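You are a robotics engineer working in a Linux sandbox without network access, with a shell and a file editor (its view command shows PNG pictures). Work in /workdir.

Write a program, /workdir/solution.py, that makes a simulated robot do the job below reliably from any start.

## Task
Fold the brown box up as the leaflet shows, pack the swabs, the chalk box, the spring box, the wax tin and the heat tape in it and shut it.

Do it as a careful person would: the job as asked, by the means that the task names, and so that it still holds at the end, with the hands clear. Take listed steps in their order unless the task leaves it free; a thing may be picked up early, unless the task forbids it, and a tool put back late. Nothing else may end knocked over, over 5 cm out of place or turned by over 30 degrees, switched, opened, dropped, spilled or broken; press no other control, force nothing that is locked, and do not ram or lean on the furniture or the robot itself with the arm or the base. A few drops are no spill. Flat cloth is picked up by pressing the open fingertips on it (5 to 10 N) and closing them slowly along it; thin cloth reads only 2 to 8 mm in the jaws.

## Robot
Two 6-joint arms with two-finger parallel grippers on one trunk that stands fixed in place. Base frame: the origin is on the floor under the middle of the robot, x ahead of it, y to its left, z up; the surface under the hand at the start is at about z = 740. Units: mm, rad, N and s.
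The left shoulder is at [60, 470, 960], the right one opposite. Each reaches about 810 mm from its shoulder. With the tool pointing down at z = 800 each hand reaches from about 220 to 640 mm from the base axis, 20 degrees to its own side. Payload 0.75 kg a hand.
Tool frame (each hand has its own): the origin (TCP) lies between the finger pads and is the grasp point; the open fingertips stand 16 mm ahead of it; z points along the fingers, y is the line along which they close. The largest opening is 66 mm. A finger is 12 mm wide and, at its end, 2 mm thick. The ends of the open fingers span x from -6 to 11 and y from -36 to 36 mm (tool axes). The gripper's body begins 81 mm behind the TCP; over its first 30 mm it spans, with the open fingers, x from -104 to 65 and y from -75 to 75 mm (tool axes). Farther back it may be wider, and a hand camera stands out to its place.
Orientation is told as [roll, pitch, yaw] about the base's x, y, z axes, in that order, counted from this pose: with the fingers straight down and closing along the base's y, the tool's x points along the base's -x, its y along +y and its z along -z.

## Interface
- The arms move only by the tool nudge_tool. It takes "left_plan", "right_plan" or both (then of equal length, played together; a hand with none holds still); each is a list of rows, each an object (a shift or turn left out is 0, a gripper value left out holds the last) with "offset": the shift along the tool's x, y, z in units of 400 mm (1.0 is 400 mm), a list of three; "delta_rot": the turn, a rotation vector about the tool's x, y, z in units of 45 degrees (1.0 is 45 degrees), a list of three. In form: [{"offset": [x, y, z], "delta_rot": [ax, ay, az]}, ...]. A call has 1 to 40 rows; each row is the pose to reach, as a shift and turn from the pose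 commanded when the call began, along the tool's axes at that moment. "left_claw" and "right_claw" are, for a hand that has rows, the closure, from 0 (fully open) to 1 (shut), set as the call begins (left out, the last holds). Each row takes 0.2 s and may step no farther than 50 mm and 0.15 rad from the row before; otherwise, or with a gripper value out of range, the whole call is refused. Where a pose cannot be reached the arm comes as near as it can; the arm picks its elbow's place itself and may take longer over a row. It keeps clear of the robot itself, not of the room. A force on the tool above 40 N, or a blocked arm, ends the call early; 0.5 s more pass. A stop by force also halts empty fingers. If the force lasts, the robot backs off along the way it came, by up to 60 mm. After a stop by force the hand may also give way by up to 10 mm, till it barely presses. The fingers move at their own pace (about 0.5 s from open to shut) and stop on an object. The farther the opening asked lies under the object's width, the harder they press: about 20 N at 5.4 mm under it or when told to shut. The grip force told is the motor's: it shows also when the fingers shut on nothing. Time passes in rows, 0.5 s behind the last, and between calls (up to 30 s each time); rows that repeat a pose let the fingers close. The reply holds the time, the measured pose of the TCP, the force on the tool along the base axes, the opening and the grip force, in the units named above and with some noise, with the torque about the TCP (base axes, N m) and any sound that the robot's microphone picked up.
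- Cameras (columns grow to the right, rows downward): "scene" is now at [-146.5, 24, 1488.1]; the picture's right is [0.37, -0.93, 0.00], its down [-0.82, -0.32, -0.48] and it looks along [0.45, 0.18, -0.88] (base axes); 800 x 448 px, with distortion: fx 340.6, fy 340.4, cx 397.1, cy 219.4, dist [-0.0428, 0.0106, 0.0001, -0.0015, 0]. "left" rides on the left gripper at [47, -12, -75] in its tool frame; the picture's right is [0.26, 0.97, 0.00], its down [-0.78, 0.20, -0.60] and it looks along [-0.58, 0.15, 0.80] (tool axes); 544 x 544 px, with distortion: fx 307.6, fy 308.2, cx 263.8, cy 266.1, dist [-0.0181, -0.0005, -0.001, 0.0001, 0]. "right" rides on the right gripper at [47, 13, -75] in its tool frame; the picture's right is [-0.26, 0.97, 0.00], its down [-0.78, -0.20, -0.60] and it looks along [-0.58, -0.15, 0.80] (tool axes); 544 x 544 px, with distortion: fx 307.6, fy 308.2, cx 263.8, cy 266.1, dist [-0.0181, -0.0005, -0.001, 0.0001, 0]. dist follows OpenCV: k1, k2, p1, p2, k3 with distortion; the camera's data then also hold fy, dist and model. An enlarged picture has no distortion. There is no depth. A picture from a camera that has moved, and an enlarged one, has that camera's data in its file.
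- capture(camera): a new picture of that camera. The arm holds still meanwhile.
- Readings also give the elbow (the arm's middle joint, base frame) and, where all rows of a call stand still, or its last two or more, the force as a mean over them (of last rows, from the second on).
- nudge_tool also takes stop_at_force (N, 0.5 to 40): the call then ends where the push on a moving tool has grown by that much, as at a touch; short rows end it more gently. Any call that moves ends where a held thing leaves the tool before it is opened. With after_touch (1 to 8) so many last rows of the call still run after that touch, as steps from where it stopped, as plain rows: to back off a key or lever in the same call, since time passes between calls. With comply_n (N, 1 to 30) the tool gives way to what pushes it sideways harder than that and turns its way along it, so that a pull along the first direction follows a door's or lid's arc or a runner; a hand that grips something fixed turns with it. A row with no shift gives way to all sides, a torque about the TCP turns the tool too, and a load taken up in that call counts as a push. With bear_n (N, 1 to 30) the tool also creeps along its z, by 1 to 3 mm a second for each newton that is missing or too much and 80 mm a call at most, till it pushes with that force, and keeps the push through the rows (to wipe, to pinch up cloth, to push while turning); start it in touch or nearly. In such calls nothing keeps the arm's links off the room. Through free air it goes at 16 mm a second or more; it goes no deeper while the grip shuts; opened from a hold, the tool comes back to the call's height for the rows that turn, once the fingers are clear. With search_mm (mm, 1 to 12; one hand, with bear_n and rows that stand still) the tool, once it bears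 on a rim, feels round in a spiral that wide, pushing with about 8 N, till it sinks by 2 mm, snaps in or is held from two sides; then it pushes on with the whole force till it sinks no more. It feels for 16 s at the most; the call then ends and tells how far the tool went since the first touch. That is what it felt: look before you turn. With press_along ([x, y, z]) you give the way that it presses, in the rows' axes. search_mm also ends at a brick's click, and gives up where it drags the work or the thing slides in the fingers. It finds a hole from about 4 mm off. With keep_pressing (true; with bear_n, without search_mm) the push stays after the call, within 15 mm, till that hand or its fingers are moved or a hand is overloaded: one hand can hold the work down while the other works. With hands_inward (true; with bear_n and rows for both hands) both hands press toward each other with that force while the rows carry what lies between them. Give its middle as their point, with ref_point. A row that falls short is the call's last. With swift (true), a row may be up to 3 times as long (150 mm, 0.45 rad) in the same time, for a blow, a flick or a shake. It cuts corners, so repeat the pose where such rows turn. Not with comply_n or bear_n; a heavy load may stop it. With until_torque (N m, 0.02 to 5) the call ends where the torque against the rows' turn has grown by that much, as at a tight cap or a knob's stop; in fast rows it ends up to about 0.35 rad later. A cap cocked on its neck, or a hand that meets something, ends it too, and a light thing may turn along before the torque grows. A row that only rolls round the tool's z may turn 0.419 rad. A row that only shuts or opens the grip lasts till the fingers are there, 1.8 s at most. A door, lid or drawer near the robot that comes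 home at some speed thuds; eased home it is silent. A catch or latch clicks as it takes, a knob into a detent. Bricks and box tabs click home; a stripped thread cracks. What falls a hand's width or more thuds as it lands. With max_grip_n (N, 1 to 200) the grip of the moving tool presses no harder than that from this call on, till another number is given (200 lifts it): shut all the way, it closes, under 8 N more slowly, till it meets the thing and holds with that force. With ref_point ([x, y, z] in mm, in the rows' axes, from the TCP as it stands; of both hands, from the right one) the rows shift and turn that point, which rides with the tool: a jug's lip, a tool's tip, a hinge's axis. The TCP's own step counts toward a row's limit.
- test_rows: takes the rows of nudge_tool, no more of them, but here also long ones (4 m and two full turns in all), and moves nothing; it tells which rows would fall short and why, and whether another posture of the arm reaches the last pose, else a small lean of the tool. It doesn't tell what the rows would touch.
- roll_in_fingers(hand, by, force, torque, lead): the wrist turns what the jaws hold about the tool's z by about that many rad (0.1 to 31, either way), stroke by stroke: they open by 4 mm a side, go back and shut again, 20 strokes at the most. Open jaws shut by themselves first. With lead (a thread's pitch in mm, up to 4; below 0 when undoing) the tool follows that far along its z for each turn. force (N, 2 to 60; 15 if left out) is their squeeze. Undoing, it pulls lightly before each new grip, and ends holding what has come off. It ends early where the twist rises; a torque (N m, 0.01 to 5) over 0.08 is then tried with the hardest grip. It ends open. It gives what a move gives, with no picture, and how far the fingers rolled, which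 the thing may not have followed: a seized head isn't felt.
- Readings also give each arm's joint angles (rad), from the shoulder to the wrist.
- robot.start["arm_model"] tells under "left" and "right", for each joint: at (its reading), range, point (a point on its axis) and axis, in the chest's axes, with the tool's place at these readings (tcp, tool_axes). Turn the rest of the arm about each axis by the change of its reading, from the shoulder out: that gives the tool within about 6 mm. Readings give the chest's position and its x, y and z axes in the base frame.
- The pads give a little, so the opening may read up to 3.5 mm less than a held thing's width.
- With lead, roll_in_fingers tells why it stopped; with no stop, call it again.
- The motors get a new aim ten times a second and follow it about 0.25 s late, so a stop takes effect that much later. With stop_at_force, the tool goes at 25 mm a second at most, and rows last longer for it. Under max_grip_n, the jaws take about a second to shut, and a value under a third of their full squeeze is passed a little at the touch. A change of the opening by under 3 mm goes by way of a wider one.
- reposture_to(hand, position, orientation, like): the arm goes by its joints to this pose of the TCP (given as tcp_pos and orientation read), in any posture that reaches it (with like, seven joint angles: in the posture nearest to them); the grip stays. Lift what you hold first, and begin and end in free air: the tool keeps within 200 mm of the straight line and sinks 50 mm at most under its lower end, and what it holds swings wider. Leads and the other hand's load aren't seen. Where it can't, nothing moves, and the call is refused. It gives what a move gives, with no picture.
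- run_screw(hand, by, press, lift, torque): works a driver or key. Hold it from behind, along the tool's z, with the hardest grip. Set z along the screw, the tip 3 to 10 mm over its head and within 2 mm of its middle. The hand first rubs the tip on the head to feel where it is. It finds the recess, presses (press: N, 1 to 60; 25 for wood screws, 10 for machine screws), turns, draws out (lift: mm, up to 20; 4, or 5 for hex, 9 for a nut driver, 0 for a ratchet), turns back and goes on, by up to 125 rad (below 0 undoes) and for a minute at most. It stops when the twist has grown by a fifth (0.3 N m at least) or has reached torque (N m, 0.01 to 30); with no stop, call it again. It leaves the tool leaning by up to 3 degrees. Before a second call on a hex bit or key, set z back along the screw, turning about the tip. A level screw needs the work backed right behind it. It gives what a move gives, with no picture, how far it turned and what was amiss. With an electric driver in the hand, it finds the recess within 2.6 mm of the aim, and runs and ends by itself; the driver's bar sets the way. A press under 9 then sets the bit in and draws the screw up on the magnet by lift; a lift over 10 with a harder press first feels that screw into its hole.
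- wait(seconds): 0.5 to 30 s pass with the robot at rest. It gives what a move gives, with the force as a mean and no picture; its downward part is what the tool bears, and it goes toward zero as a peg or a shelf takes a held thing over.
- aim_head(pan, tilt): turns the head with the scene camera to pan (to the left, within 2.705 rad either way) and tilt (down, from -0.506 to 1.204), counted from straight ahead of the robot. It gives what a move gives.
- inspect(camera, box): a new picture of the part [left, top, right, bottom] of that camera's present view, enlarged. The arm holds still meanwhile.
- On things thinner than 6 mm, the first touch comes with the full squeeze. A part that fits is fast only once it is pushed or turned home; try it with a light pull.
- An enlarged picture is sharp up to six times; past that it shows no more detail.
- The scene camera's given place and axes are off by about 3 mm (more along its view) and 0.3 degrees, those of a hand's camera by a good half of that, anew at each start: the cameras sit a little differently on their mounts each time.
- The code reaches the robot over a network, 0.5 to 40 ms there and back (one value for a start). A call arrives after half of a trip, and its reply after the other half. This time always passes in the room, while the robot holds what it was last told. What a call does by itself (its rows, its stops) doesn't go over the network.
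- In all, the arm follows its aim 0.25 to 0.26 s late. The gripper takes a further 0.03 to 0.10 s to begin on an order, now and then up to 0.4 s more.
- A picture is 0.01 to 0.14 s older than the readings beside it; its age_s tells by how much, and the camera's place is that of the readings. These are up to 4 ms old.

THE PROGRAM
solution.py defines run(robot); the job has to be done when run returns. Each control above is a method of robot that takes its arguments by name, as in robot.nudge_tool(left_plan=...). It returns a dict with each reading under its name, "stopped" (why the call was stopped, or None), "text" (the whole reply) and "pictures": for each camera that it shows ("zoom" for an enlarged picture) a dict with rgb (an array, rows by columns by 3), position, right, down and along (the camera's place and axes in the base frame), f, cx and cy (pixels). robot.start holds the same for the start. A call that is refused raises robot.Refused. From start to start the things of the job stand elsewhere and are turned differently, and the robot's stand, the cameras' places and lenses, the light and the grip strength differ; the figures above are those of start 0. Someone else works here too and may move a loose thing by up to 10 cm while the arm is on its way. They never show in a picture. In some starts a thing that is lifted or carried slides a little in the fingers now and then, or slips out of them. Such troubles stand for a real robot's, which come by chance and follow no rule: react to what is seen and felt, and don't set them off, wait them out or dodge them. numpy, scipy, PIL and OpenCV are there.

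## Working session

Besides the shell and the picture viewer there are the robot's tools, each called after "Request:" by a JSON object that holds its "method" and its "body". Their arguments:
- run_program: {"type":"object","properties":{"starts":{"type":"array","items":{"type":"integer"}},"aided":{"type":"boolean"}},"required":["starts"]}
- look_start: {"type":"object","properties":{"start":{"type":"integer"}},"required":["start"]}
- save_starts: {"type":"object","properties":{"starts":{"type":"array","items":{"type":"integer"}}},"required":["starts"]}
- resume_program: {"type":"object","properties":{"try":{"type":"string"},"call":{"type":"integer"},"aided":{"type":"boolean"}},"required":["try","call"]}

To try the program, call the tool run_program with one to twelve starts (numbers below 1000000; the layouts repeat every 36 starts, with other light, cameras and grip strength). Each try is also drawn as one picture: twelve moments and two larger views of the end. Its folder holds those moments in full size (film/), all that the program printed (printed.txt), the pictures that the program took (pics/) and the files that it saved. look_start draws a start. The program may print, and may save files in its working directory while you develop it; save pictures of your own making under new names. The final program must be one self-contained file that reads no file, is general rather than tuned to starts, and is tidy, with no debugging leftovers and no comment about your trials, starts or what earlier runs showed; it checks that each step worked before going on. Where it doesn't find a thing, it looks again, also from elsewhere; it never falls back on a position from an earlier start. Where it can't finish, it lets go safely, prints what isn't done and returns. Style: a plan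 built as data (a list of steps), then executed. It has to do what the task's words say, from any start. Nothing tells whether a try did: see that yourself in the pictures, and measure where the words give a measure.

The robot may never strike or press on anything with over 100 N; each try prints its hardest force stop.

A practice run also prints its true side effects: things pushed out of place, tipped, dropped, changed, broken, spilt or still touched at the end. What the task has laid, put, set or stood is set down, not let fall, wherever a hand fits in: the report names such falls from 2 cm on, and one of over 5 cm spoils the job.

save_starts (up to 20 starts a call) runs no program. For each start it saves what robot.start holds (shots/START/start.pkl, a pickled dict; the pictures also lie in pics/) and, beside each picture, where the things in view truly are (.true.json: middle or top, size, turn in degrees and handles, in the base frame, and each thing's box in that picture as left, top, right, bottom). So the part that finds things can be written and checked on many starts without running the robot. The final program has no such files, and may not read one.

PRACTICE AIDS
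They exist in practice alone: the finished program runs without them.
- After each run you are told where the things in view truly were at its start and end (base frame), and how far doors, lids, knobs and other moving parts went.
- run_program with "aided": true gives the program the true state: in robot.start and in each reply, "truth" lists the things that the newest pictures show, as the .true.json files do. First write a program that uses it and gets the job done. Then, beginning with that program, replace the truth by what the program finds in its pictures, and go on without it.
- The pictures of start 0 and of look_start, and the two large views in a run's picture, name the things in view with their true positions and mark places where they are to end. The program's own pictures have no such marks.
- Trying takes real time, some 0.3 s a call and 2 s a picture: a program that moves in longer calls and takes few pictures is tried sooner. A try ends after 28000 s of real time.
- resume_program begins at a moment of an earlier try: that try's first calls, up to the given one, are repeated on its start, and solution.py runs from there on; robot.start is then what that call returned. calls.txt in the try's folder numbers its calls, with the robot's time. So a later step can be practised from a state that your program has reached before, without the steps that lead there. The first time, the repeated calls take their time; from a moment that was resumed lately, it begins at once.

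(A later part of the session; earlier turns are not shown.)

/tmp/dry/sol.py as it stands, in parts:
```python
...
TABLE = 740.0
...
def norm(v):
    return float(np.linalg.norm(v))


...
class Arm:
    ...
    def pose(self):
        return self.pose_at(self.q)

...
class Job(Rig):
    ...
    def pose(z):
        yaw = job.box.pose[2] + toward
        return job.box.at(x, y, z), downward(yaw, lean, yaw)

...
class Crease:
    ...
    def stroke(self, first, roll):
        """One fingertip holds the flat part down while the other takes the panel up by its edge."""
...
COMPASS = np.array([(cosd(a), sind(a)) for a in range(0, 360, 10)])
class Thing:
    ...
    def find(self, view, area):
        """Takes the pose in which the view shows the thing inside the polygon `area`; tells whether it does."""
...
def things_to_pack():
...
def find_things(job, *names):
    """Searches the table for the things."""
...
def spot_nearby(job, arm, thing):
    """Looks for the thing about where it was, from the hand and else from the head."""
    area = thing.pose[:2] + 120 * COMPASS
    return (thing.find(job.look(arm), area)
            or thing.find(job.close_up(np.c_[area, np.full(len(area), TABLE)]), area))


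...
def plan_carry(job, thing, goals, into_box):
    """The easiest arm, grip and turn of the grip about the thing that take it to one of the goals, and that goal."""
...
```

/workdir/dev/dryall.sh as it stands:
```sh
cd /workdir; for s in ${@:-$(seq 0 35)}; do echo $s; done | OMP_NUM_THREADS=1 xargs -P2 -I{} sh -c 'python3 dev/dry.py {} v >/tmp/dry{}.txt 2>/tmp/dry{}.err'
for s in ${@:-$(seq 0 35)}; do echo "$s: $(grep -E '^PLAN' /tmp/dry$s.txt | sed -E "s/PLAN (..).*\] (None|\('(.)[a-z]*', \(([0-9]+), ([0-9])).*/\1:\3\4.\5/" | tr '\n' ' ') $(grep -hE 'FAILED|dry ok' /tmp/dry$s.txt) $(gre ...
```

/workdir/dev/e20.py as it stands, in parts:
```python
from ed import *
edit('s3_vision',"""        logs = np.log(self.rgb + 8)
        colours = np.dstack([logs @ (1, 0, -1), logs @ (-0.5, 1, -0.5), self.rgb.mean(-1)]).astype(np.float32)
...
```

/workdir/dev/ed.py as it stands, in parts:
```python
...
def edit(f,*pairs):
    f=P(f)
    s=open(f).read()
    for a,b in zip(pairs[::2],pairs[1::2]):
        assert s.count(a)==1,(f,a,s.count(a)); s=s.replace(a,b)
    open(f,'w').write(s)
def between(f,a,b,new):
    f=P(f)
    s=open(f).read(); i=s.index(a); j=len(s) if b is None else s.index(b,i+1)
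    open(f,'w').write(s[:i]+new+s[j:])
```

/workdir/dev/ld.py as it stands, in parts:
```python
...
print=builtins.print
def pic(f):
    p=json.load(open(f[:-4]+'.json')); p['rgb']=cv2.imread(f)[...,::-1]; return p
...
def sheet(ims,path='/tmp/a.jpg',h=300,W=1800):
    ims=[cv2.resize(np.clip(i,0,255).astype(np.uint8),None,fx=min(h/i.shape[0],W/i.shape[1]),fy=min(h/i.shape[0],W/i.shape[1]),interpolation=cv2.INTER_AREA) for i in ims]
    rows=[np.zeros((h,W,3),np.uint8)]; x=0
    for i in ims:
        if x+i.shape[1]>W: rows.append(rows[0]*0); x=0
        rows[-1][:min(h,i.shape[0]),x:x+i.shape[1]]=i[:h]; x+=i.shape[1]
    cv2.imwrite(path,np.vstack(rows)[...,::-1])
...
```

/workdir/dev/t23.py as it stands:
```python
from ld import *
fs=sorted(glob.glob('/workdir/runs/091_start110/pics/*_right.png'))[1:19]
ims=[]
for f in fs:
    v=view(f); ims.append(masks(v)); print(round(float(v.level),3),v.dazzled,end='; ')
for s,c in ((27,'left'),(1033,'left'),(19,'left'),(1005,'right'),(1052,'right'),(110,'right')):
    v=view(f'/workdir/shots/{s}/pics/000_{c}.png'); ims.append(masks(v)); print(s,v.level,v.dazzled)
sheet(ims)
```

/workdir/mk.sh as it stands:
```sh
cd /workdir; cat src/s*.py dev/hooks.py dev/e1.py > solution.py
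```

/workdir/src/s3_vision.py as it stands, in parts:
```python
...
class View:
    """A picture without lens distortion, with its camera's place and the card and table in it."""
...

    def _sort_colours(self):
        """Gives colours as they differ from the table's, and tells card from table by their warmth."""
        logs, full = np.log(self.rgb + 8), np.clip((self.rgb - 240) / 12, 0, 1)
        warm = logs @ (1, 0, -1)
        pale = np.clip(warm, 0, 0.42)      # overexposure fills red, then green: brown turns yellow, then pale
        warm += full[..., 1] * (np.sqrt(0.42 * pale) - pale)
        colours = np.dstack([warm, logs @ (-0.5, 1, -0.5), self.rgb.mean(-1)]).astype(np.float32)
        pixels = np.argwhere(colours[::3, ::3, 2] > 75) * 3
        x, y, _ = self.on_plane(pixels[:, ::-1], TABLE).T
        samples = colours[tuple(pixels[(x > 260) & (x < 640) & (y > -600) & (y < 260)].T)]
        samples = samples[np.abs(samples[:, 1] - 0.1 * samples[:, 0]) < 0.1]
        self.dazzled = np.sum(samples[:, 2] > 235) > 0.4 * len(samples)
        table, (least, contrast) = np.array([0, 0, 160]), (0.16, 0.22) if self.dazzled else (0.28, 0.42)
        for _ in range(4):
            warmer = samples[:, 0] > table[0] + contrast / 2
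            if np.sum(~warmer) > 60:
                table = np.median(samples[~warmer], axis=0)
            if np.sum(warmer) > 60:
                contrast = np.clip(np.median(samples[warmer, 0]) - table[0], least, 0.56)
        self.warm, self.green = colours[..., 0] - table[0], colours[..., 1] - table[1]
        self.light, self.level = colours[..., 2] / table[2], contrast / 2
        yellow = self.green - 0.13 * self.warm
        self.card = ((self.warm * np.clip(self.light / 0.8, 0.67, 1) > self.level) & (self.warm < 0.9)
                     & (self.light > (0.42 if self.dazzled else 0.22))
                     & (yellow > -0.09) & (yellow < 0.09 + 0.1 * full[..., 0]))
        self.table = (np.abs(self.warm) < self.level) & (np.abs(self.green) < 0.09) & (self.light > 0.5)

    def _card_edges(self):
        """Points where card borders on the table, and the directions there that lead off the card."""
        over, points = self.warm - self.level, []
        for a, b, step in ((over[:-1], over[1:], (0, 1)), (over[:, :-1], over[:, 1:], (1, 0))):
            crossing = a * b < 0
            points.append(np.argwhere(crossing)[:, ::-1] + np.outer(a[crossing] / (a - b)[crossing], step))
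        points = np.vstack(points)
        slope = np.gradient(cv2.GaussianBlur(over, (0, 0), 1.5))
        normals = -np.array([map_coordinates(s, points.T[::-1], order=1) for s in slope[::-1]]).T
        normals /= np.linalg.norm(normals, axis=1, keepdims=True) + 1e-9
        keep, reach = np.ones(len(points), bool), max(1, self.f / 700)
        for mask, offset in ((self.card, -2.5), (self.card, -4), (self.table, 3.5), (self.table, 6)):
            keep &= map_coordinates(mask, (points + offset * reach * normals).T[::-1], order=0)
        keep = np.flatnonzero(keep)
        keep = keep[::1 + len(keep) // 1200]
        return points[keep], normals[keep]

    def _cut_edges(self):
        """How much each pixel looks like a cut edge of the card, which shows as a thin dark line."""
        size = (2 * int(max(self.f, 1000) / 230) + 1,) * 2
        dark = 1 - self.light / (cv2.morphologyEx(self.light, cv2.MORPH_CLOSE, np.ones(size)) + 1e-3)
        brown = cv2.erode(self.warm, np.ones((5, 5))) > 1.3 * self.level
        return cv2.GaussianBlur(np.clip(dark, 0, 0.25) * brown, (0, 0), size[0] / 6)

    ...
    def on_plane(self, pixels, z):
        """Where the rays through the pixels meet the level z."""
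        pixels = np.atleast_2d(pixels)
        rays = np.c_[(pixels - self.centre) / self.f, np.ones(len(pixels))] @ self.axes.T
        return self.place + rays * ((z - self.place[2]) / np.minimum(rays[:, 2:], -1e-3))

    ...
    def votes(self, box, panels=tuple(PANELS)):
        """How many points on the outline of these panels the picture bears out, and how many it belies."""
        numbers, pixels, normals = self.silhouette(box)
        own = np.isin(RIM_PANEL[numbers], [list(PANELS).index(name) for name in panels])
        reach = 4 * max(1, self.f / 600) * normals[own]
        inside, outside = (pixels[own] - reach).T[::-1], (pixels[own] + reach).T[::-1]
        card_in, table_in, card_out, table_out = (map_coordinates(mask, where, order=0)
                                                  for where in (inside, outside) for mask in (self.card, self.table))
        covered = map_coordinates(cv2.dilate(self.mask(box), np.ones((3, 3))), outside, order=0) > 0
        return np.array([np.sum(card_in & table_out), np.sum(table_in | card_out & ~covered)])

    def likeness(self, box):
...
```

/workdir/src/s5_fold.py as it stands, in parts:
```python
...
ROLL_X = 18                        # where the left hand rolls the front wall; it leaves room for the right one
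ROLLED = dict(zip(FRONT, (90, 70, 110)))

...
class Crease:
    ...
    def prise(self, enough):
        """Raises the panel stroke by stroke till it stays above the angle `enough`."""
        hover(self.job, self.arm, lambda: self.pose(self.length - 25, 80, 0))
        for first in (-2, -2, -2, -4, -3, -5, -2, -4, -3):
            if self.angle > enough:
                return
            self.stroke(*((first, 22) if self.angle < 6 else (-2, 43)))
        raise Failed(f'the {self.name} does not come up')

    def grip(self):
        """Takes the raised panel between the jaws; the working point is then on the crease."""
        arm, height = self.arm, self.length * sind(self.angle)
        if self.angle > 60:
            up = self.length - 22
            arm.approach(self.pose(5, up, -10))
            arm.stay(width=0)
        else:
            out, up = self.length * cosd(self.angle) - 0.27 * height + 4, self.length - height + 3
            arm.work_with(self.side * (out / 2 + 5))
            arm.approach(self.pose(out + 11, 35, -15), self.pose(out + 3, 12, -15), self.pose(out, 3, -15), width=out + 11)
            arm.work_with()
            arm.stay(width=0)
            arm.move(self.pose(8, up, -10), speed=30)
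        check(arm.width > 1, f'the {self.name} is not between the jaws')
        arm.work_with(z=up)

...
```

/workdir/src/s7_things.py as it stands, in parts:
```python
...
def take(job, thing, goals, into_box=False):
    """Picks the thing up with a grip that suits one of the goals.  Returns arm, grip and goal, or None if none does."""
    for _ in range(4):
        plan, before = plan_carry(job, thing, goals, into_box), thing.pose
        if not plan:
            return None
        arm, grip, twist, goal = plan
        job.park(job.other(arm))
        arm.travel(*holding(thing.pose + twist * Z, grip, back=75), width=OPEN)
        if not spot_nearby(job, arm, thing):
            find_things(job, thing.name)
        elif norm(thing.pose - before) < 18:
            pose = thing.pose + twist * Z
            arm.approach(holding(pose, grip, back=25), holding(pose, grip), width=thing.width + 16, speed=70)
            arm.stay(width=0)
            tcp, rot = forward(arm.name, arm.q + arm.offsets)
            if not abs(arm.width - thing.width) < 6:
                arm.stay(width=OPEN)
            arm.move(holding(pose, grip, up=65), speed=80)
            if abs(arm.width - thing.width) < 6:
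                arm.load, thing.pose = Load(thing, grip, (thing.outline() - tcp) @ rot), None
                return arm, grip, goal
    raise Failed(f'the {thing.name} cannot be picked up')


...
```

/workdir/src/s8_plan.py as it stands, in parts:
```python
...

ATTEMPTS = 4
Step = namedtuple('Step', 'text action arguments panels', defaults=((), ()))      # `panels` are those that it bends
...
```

```bash
cd /workdir/dev && cat > e21.py <<'E'
from ed import *
between('s3_vision','    def _sort_colours(self):','    def _card_edges(self):','''    def _sort_colours(self):
        """Gives colours as they differ from the table's, and tells card from table by their warmth."""
        logs, full = np.log(self.rgb + 8), np.clip((self.rgb - 240) / 12, 0, 1)
        warm, green, light = logs @ (1, 0, -1), logs @ (-0.5, 1, -0.5), self.rgb.mean(-1)
        pixels = np.argwhere(light[::3, ::3] > 75) * 3
        x, y, _ = self.on_plane(pixels[:, ::-1], TABLE).T
        on_table = tuple(pixels[(x > 260) & (x < 640) & (y > -600) & (y < 260)].T)
        # Overexposure fills red, which turns brown to yellow, and then green, which makes that pale.
        self.glare, pale = full[on_table][:, 1].sum() / (len(on_table[0]) + 1), np.clip(warm / 0.42, 0, 1)
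        brown = warm + (self.glare > 0.15) * full[..., 1] * 0.42 * (np.cbrt(pale) - pale)
        tint = green - np.clip(green - 0.13 * brown, 0, 0.1 * full[..., 0])
        samples = np.dstack([brown, tint, light, warm])[on_table]
        samples = samples[np.abs(samples[:, 1] - 0.1 * samples[:, 0]) < 0.1]
        table, contrast = np.array([0, 0, 160, 0]), 0.42 - 0.1 * self.glare
        for _ in range(4):
            warmer = samples[:, 0] > table[0] + contrast / 2
            if np.sum(~warmer) > 60:
                table = np.median(samples[~warmer], axis=0)
            if np.sum(warmer) > 60:
                contrast = np.clip(np.median(samples[warmer, 0]) - table[0], 0.28, 0.56)
        self.brown, tint, self.warm, self.green = brown - table[0], tint - table[1], warm - table[3], green - table[1]
        self.light, self.level = light / table[2], contrast / 2
        self.card = ((self.brown * np.clip(self.light / 0.8, 0.67, 1) > self.level) & (self.brown < 0.9)
                     & (self.light > 0.22 + 0.2 * self.glare) & (np.abs(tint - 0.13 * self.brown) < 0.09))
        self.table = (np.abs(self.brown) < self.level) & (np.abs(self.green) < 0.09) & (self.light > 0.5)

''')
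edit('s3_vision','over, points = self.warm - self.level','over, points = self.brown - self.level','cv2.erode(self.warm,','cv2.erode(self.brown,')
E
cat ed.py; python e21.py; sed -n '/def _sort_colours/,/over, points/p' ../src/s3_vision.py | tail -8
sed -i 's/v.dazzled/round(float(v.glare),2)/g' t23.py; python t23.py
cat > t25.py <<'E'
from ld import *
import copy
res={}
T=(220,240,255,270,290,320)
rng=np.random.default_rng(0)
for s in (108,109,112,114,116,118):
    fs=sorted(glob.glob(f'/workdir/runs/091_start{s}/pics/*_left.png'))
    for f in fs[-18:-2:3]:
        p=pic(f); v=View(p,'left'); l=np.median(v.rgb.mean(-1)/v.light)
        c=v.on_plane([(272,170)],TABLE)[0,:2]
        for t in things_to_pack().values():
            if not t.find(v,c+70*COMPASS): continue
            for g in T:
                q=dict(p); q['rgb']=np.clip(p['rgb']*(g/l),0,255); w=View(q,'left'); u=copy.copy(t)
                ok=u.find(w,t.pose[:2]+120*COMPASS)
                res.setdefault((t.name,g),[]).append((w.glare,norm(u.pose-t.pose) if ok else -1))
for k in sorted(res): print(k,' '.join('%.1f:%s'%(a,'-' if b<0 else '%.0f'%b) for a,b in res[k]))
E
time python t25.py 2>&1 | grep -v find
```

```text
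def P(f): return f if "." in f else "/workdir/src/"+f+".py"
def edit(f,*pairs):
    f=P(f)
    s=open(f).read()
    for a,b in zip(pairs[::2],pairs[1::2]):
        assert s.count(a)==1,(f,a,s.count(a)); s=s.replace(a,b)
    open(f,'w').write(s)
def between(f,a,b,new):
    f=P(f)
    s=open(f).read(); i=s.index(a); j=len(s) if b is None else s.index(b,i+1)
    open(f,'w').write(s[:i]+new+s[j:])
        self.light, self.level = light / table[2], contrast / 2
        self.card = ((self.brown * np.clip(self.light / 0.8, 0.67, 1) > self.level) & (self.brown < 0.9)
                     & (self.light > 0.22 + 0.2 * self.glare) & (np.abs(tint - 0.13 * self.brown) < 0.09))
        self.table = (np.abs(self.brown) < self.level) & (np.abs(self.green) < 0.09) & (self.light > 0.5)

    def _card_edges(self):
        """Points where card borders on the table, and the directions there that lead off the card."""
        over, points = self.brown - self.level, []
0.14 0.97; 0.14 0.85; 0.14 0.87; 0.14 0.94; 0.14 0.91; 0.14 0.87; 0.14 0.97; 0.14 0.87; 0.14 0.87; 0.14 0.94; 0.144 0.9; 0.14 0.87; 0.14 0.97; 0.164 0.78; 0.14 0.87; 0.14 0.94; 0.14 0.9; 0.14 0.87; 27 0.14 0.75
1033 0.15003006997258062 0.34
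19 0.14948686638313724 0.41
1005 0.20582103729248047 0.0
1052 0.22109055519104004 0.02
110 0.14 0.89
('chalk box', 220) 0.1:0 0.1:0 0.1:0 0.1:0 0.1:0
('chalk box', 240) 0.1:0 0.3:0 0.1:0 0.1:0 0.4:0
('chalk box', 255) 0.3:0 0.5:0 0.2:0 0.2:0 0.7:0
('chalk box', 270) 0.3:0 0.6:0 0.3:0 0.3:0 0.8:0
('chalk box', 290) 0.4:0 0.7:1 0.4:0 0.4:0 0.8:1
('chalk box', 320) 0.5:- 0.7:1 0.4:- 0.4:0 0.8:1
('heat tape', 220) 0.1:0 0.2:0 0.1:0 0.0:0 0.1:0 0.1:0 0.1:0 0.1:0
('heat tape', 240) 0.1:0 0.4:0 0.2:0 0.1:0 0.2:0 0.1:0 0.1:0 0.2:0
('heat tape', 255) 0.3:0 0.6:0 0.3:0 0.2:2 0.2:0 0.3:0 0.2:0 0.2:0
('heat tape', 270) 0.3:0 0.7:0 0.3:0 0.2:3 0.3:1 0.3:0 0.2:0 0.3:0
('heat tape', 290) 0.4:0 0.7:0 0.4:0 0.2:4 0.3:1 0.3:0 0.3:0 0.3:0
('heat tape', 320) 0.4:0 0.8:1 0.4:0 0.3:- 0.3:0 0.4:0 0.3:0 0.4:0
('spring box', 220) 0.0:0 0.2:0 0.0:0 0.0:0 0.0:0
('spring box', 240) 0.1:0 0.4:0 0.1:0 0.1:0 0.1:0
('spring box', 255) 0.1:0 0.6:0 0.1:0 0.1:0 0.1:0
('spring box', 270) 0.1:0 0.7:0 0.1:0 0.1:0 0.1:0
('spring box', 290) 0.1:1 0.7:0 0.1:0 0.1:0 0.1:0
('spring box', 320) 0.2:3 0.8:0 0.2:1 0.2:1 0.1:1
('swabs', 220) 0.0:0 0.1:0 0.1:0 0.2:0 0.1:0 0.0:0 0.1:0 0.0:0 0.1:0 0.1:0 0.0:0 0.1:0 0.1:0 0.1:0
('swabs', 240) 0.0:0 0.1:0 0.1:0 0.4:0 0.2:0 0.1:0 0.2:0 0.1:0 0.1:0 0.1:0 0.1:0 0.1:0 0.4:0 0.2:0
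('swabs', 255) 0.1:0 0.3:0 0.3:0 0.5:0 0.3:0 0.2:0 0.2:0 0.2:0 0.2:0 0.3:0 0.1:0 0.2:0 0.4:0 0.2:0
('swabs', 270) 0.2:0 0.3:0 0.3:1 0.6:0 0.3:0 0.2:0 0.3:0 0.2:0 0.3:0 0.3:0 0.2:0 0.2:- 0.5:0 0.3:0
('swabs', 290) 0.3:0 0.4:0 0.4:1 0.6:0 0.4:0 0.3:0 0.3:0 0.3:0 0.4:0 0.3:0 0.3:0 0.3:- 0.5:0 0.3:0
('swabs', 320) 0.4:2 0.5:0 0.4:4 0.7:0 0.4:0 0.3:0 0.3:0 0.4:0 0.4:0 0.4:4 0.4:0 0.3:- 0.6:0 0.4:0
('wax tin', 220) 0.1:0 0.3:- 0.1:0 0.1:0 0.1:0
('wax tin', 240) 0.1:0 0.4:- 0.1:0 0.1:0 0.1:0
('wax tin', 255) 0.2:0 0.6:- 0.2:0 0.2:0 0.2:0
('wax tin', 270) 0.2:1 0.7:- 0.2:0 0.2:0 0.2:0
('wax tin', 290) 0.2:1 0.9:- 0.2:0 0.2:0 0.2:0
('wax tin', 320) 0.3:0 0.9:- 0.3:0 0.3:0 0.3:0
real	0m31.135s
user	0m31.814s
sys	0m0.799s
```

View /tmp/a.jpg

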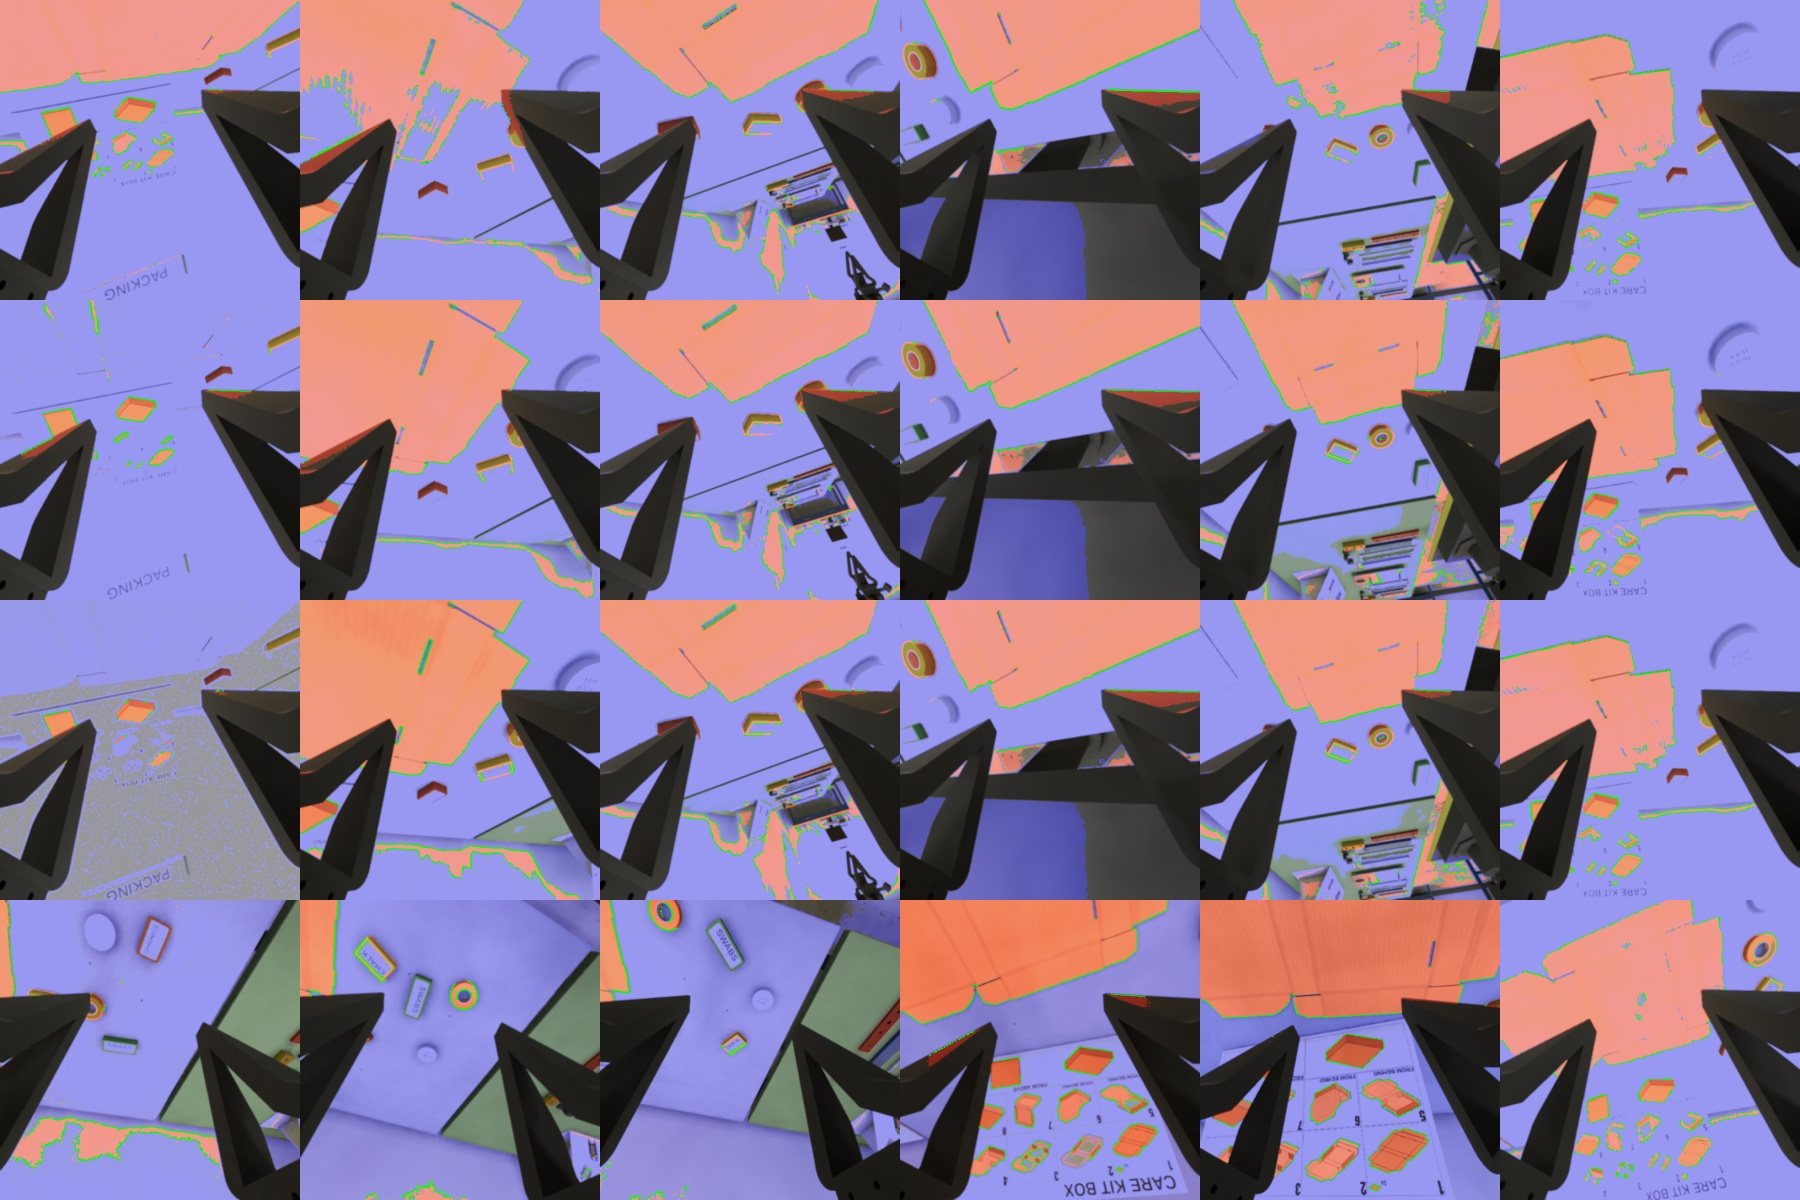

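```bash
cd /workdir; grep -n reposture runs/091_start112/calls.txt runs/091_start109/calls.txt; awk '$1>=60 && $1<=175 {printf "%s:%s:%s ", $1,$2,substr($4,1,3)}' runs/091_start112/calls.txt
```

```text
runs/091_start112/calls.txt:1:1 0.8 s reposture_to
runs/091_start112/calls.txt:3:3 3.9 s reposture_to
runs/091_start112/calls.txt:86:86 127.7 s reposture_to
runs/091_start112/calls.txt:89:89 131.5 s reposture_to
runs/091_start112/calls.txt:160:160 246.0 s reposture_to
runs/091_start112/calls.txt:203:203 311.1 s reposture_to
runs/091_start112/calls.txt:211:211 322.3 s reposture_to
runs/091_start109/calls.txt:1:1 0.8 s reposture_to
runs/091_start109/calls.txt:3:3 4.5 s reposture_to
runs/091_start109/calls.txt:132:132 210.8 s reposture_to
runs/091_start109/calls.txt:146:146 230.8 s reposture_to
runs/091_start109/calls.txt:149:149 234.6 s reposture_to
60:89.0:cap 61:91.2:nud 62:92.9:nud 63:94.5:nud 64:95.6:nud 65:98.2:nud 66:99.7:wai 67:100.6:nud 68:102.2:nud 69:103.9:nud 70:103.9:ins 71:104.0:cap 72:105.8:nud 73:107.5:nud 74:109.1:nud 75:110.2:nud 76:113.7:nud 77:115.2:wai 78:116.7:nud 79:117.6:nud 80:118.6:nud 81:119.4:nud 82:121.1:nud 83:123.4:nud 84:124.6:nud 85:126.9:nud 86:127.7:rep 87:129.2:nud 88:130.8:nud 89:131.5:rep 90:134.9:nud 91:134.9:ins 92:138.3:nud 93:138.3:ins 94:138.4:cap 95:141.2:nud 96:142.1:nud 97:143.3:nud 98:144.6:nud 99:145.8:nud 100:148.1:nud 101:149.3:nud 102:151.6:nud 103:153.2:nud 104:154.7:nud 105:157.9:nud 106:157.9:ins 107:160.9:nud 108:161.0:ins 109:161.0:cap 110:164.0:nud 111:165.5:nud 112:166.5:nud 113:168.6:nud 114:170.4:nud 115:170.4:ins 116:170.5:cap 117:174.3:nud 118:174.3:ins 119:174.4:cap 120:176.8:nud 121:177.7:nud 122:178.8:nud 123:181.2:nud 124:182.3:nud 125:184.7:nud 126:186.2:nud 127:187.6:nud 128:190.8:nud 129:190.8:ins 130:194.3:nud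 131:194.3:ins 132:194.4:cap 133:196.6:nud 134:198.3:nud 135:199.9:nud 136:201.0:nud 137:204.6:nud 138:206.1:wai 139:207.4:nud 140:208.9:nud 141:210.3:nud 142:212.5:nud 143:214.6:nud 144:214.7:ins 145:214.8:cap 146:217.1:nud 147:218.1:nud 148:219.0:nud 149:220.3:nud 150:222.1:nud 151:224.2:nud 152:225.2:nud 153:226.1:nud 154:230.1:nud 155:238.6:wai 156:242.6:nud 157:245.0:nud 158:245.0:ins 159:245.1:cap 160:246.0:rep 161:248.2:nud 162:248.2:ins 163:248.3:cap 164:250.5:nud 165:252.2:nud 166:253.8:nud 167:254.9:nud 168:257.3:nud 169:258.8:wai 170:260.2:nud 171:261.8:nud 172:263.5:nud 173:263.6:ins 174:263.6:cap 175:265.4:nud 
```

```bash
cd /workdir/dev && cat > t26.py <<'E'
from ld import *
fs=[f for f in sorted(glob.glob('/workdir/runs/091_start112/pics/*.png')) if 76<=int(f.split('/')[-1][:3])<=168 and 'scene' not in f]
print([f.split('/')[-1][:-4] for f in fs])
ims=[]
for f in fs:
    im=np.ascontiguousarray(pic(f)['rgb']); cv2.putText(im,f.split('/')[-1][:3],(10,40),0,1.3,(255,0,0),3); ims.append(im)
sheet(ims)
E
python t26.py; cd ..;  awk '$1>=128 && $1<=150 {printf "%s:%s:%s ", $1,$2,substr($4,1,3)}' runs/091_start109/calls.txt; grep -h "passed its limit" runs/0[78]*/log.txt | cut -c1-130 | sort | uniq -c | sort -rn | head -20
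```

```text
['085_zoom', '086_right', '111_zoom', '113_zoom', '114_right', '128_zoom', '131_zoom', '132_right', '139_zoom', '140_right', '142_zoom', '143_right', '155_zoom', '157_zoom', '158_right']
128:207.4:nud 129:209.8:nud 130:209.8:ins 131:209.9:cap 132:210.8:rep 133:213.0:nud 134:213.0:ins 135:213.1:cap 136:215.2:nud 137:217.0:nud 138:217.9:nud 139:219.4:nud 140:220.6:nud 141:223.1:nud 142:224.2:nud 143:226.6:nud 144:227.7:nud 145:230.0:nud 146:230.8:rep 147:232.3:nud 148:233.8:nud 149:234.6:rep 150:238.1:nud       7 Could not roll it over: a move ended early: stopped in row 2 (right hand): the force on the tool passed its limit at 40 N (the rea
      2 FAILED 8 raise_front a move ended early: stopped in row 3 (left hand): the force on the tool passed its limit at 40 N (the reading
      2 Could not roll it over: a move ended early: stopped in row 4 (left hand): the force on the tool passed its limit at 40 N (the read
      2 !! 347 stopped in row 2 (right hand): the force on the tool passed its limit at 40 N (the reading []
      1 FAILED 8 raise_front a move ended early: stopped in row 5 (right hand): the force on the tool passed its limit at 40 N (the readin
      1 FAILED 5 fold_side a move ended early: stopped in row 2 (right hand): the force on the tool passed its limit at 40 N (the readings
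      1 FAILED 5 fold_side a move ended early: stopped in row 1 (right hand): the force on the tool passed its limit at 40 N (the readings
      1 FAILED 3 slide_blank a move ended early: stopped in row 4 (right hand): the force on the tool passed its limit at 40 N (the readin
      1 Could not slide the flat box into reach: a move ended early: stopped in row 4 (right hand): the force on the tool passed its limit
      1 Could not shut the lid: a move ended early: stopped in row 23 (right hand): the force on the tool passed its limit at 40 N (the re
      1 Could not shut the lid: a move ended early: stopped in row 16 (right hand): the force on the tool passed its limit at 40 N (the re
      1 Could not roll it over: a move ended early: stopped in row 5 (left hand): the force on the tool passed its limit at 40 N (the read
      1 Could not roll it over: a move ended early: stopped in row 21 (right hand): the force on the tool passed its limit at 40 N (the re
      1 Could not roll it over: a move ended early: stopped in row 12 (left hand): the force on the tool passed its limit at 40 N (the rea
      1 Could not press its tabs into the slots: a move ended early: stopped in row 4 (right hand): the force on the tool passed its limit
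      1 Could not press its tabs into the slots: a move ended early: stopped in row 2 (right hand): the force on the tool passed its limit
      1 Could not press its tabs into the slots: a move ended early: stopped in row 2 (left hand): the force on the tool passed its limit 
      1 Could not press its tabs into the slots: a move ended early: stopped in row 1 (right hand): the force on the tool passed its limit
      1 Could not fold up the front wall: a move ended early: stopped in row 12 (right hand): the force on the tool passed its limit at 40
      1 !! 516 stopped in row 16 (right hand): the force on the tool passed its limit at 40 N (the readin []
```

View /tmp/a.jpg

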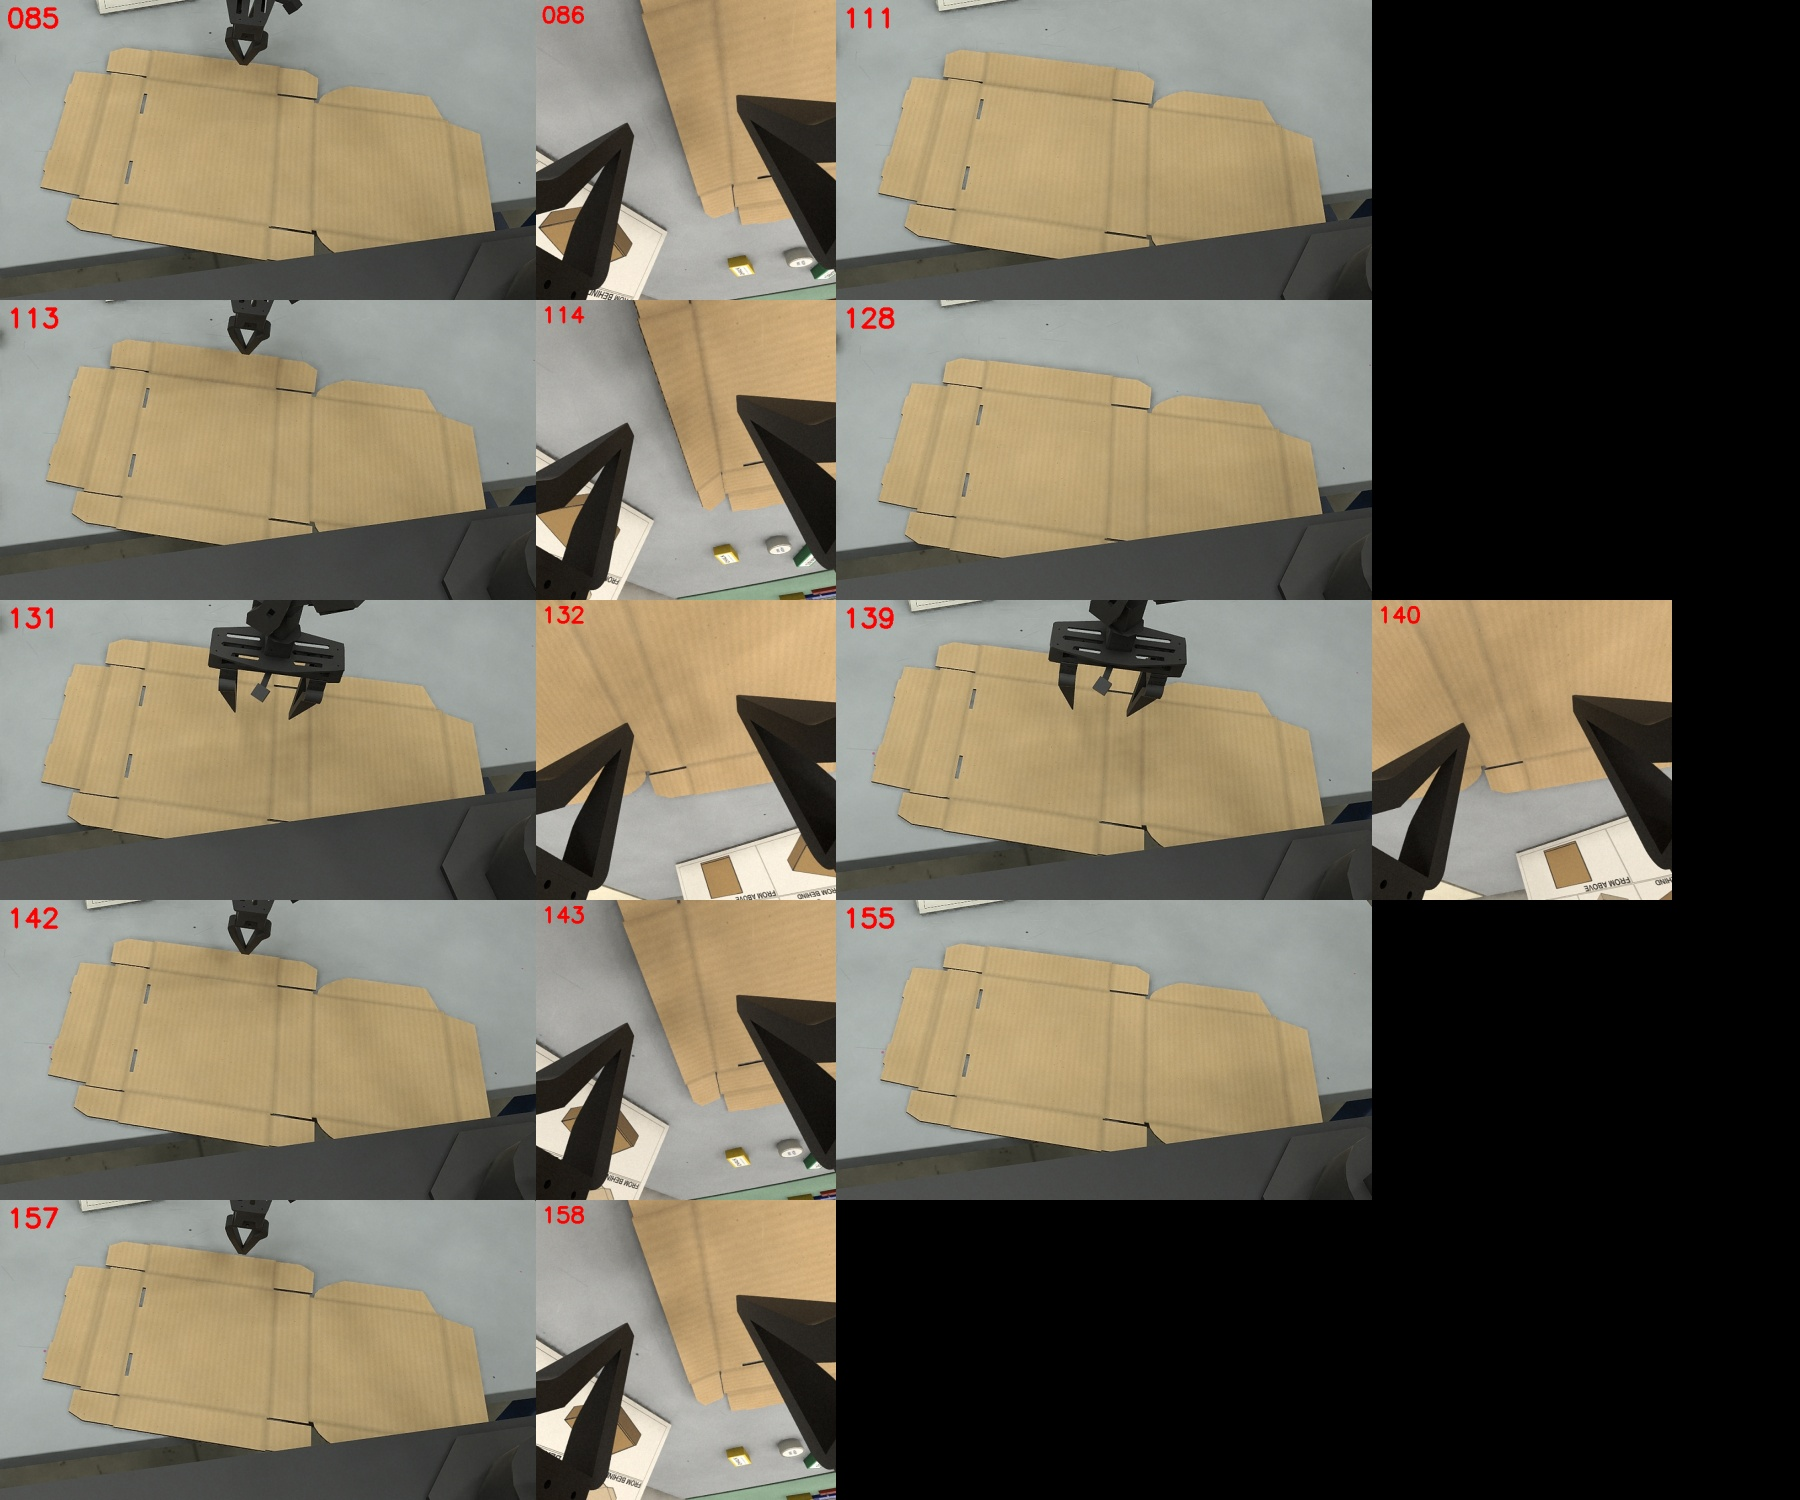

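```bash
cd /workdir/dev && cat > e22.py <<'E'
from ed import *
edit('s3_vision','0.42 - 0.1 * self.glare','0.42 - 0.16 * self.glare',
'''        return np.array([np.sum(card_in & table_out), np.sum(table_in | card_out & ~covered)])
''','''        trust = min(1, 2 - 2 * self.glare)      # in a glare, card may look as white as the table
        return np.array([np.sum(card_in & table_out), trust * np.sum(table_in | card_out & ~covered)])
''')
edit('s5_fold','''        for first in (-2, -2, -2, -4, -3, -5, -2, -4, -3):
            if self.angle > enough:
                return
            self.stroke(*((first, 22) if self.angle < 6 else (-2, 43)))
''','''        if self.angle > STEEP:
            return
        for first in (-2, -2, -2, -4, -3, -5, -2, -4, -3):
            self.stroke(*((first, 22) if self.angle < 6 else (-2, 43)))
            if self.angle > enough:
                return
''','if self.angle > 60:','if self.angle > STEEP:',
'ROLLED = dict(','STEEP = 60                         # from this angle on, the jaws can take a wall from above\nROLLED = dict(')
edit('s7_things','''    for _ in range(4):
        plan, before = plan_carry(job, thing, goals, into_box), thing.pose
''','''    hidden = False      # the head sees it in place, but no camera does while the hand is over it
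    for _ in range(4):
        plan, before = plan_carry(job, thing, goals, into_box), thing.pose
''','''        if not spot_nearby(job, arm, thing):
            find_things(job, thing.name)
        elif norm(thing.pose - before) < 18:
            pose = thing.pose + twist * Z
''','''        if not spot_nearby(job, arm, thing) and not hidden:
            find_things(job, thing.name)
            hidden = norm(thing.pose - before) < 8
        elif norm(thing.pose - before) < 18:
            pose, hidden = thing.pose + twist * Z, False
''')
edit('s8_plan','ATTEMPTS = 4','ATTEMPTS = 5')
E
python e22.py; cd ..; cat dev/e1.py; sh mk.sh; sh dev/dryall.sh 23 6 2>&1 | tail -6
```

```text
def run(robot):
    t=robot.start['time_s']; D.verbose=1
    if t<1: job=Job(Spy(robot))
    else:
        import glob
        key=np.r_[robot.start['left_joint angles'],robot.start['right_joint angles']][[0,1,3,4,5,6,7,8,10,11,12,13]]; C=[]
        for f in sorted(glob.glob('/workdir/runs/*/log.txt'))[-150:]:
            for m in re.finditer(r'CHECKPOINT (\w+) \d+ (\d+)',open(f).read()):
                if abs(int(m[2])-t)<1.1:
                    p=f.split('/')[-2]+'/'+m[1]
                    with suppress(Exception):
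                        j=load(None,p); C.append((norm(np.r_[j.left.q,j.right.q]-key),p))
        print('DONE loading',min(C)); job=load(robot,min(C)[1])
    steps(job,PLAN)
23: wa:l0.0 he:l0.0 sw:l12.0 ch:l22.1 sp:. sp:. sp:l12.0 wa:l30.0 he:l0.0  dry ok 980 s 0 views 
6: he:l0.0 ch:l30.1 wa:l0.0 sw:l12.0 ch:l22.1 sp:l22.0 wa:l30.0 he:l0.0  dry ok 980 s 0 views 
```

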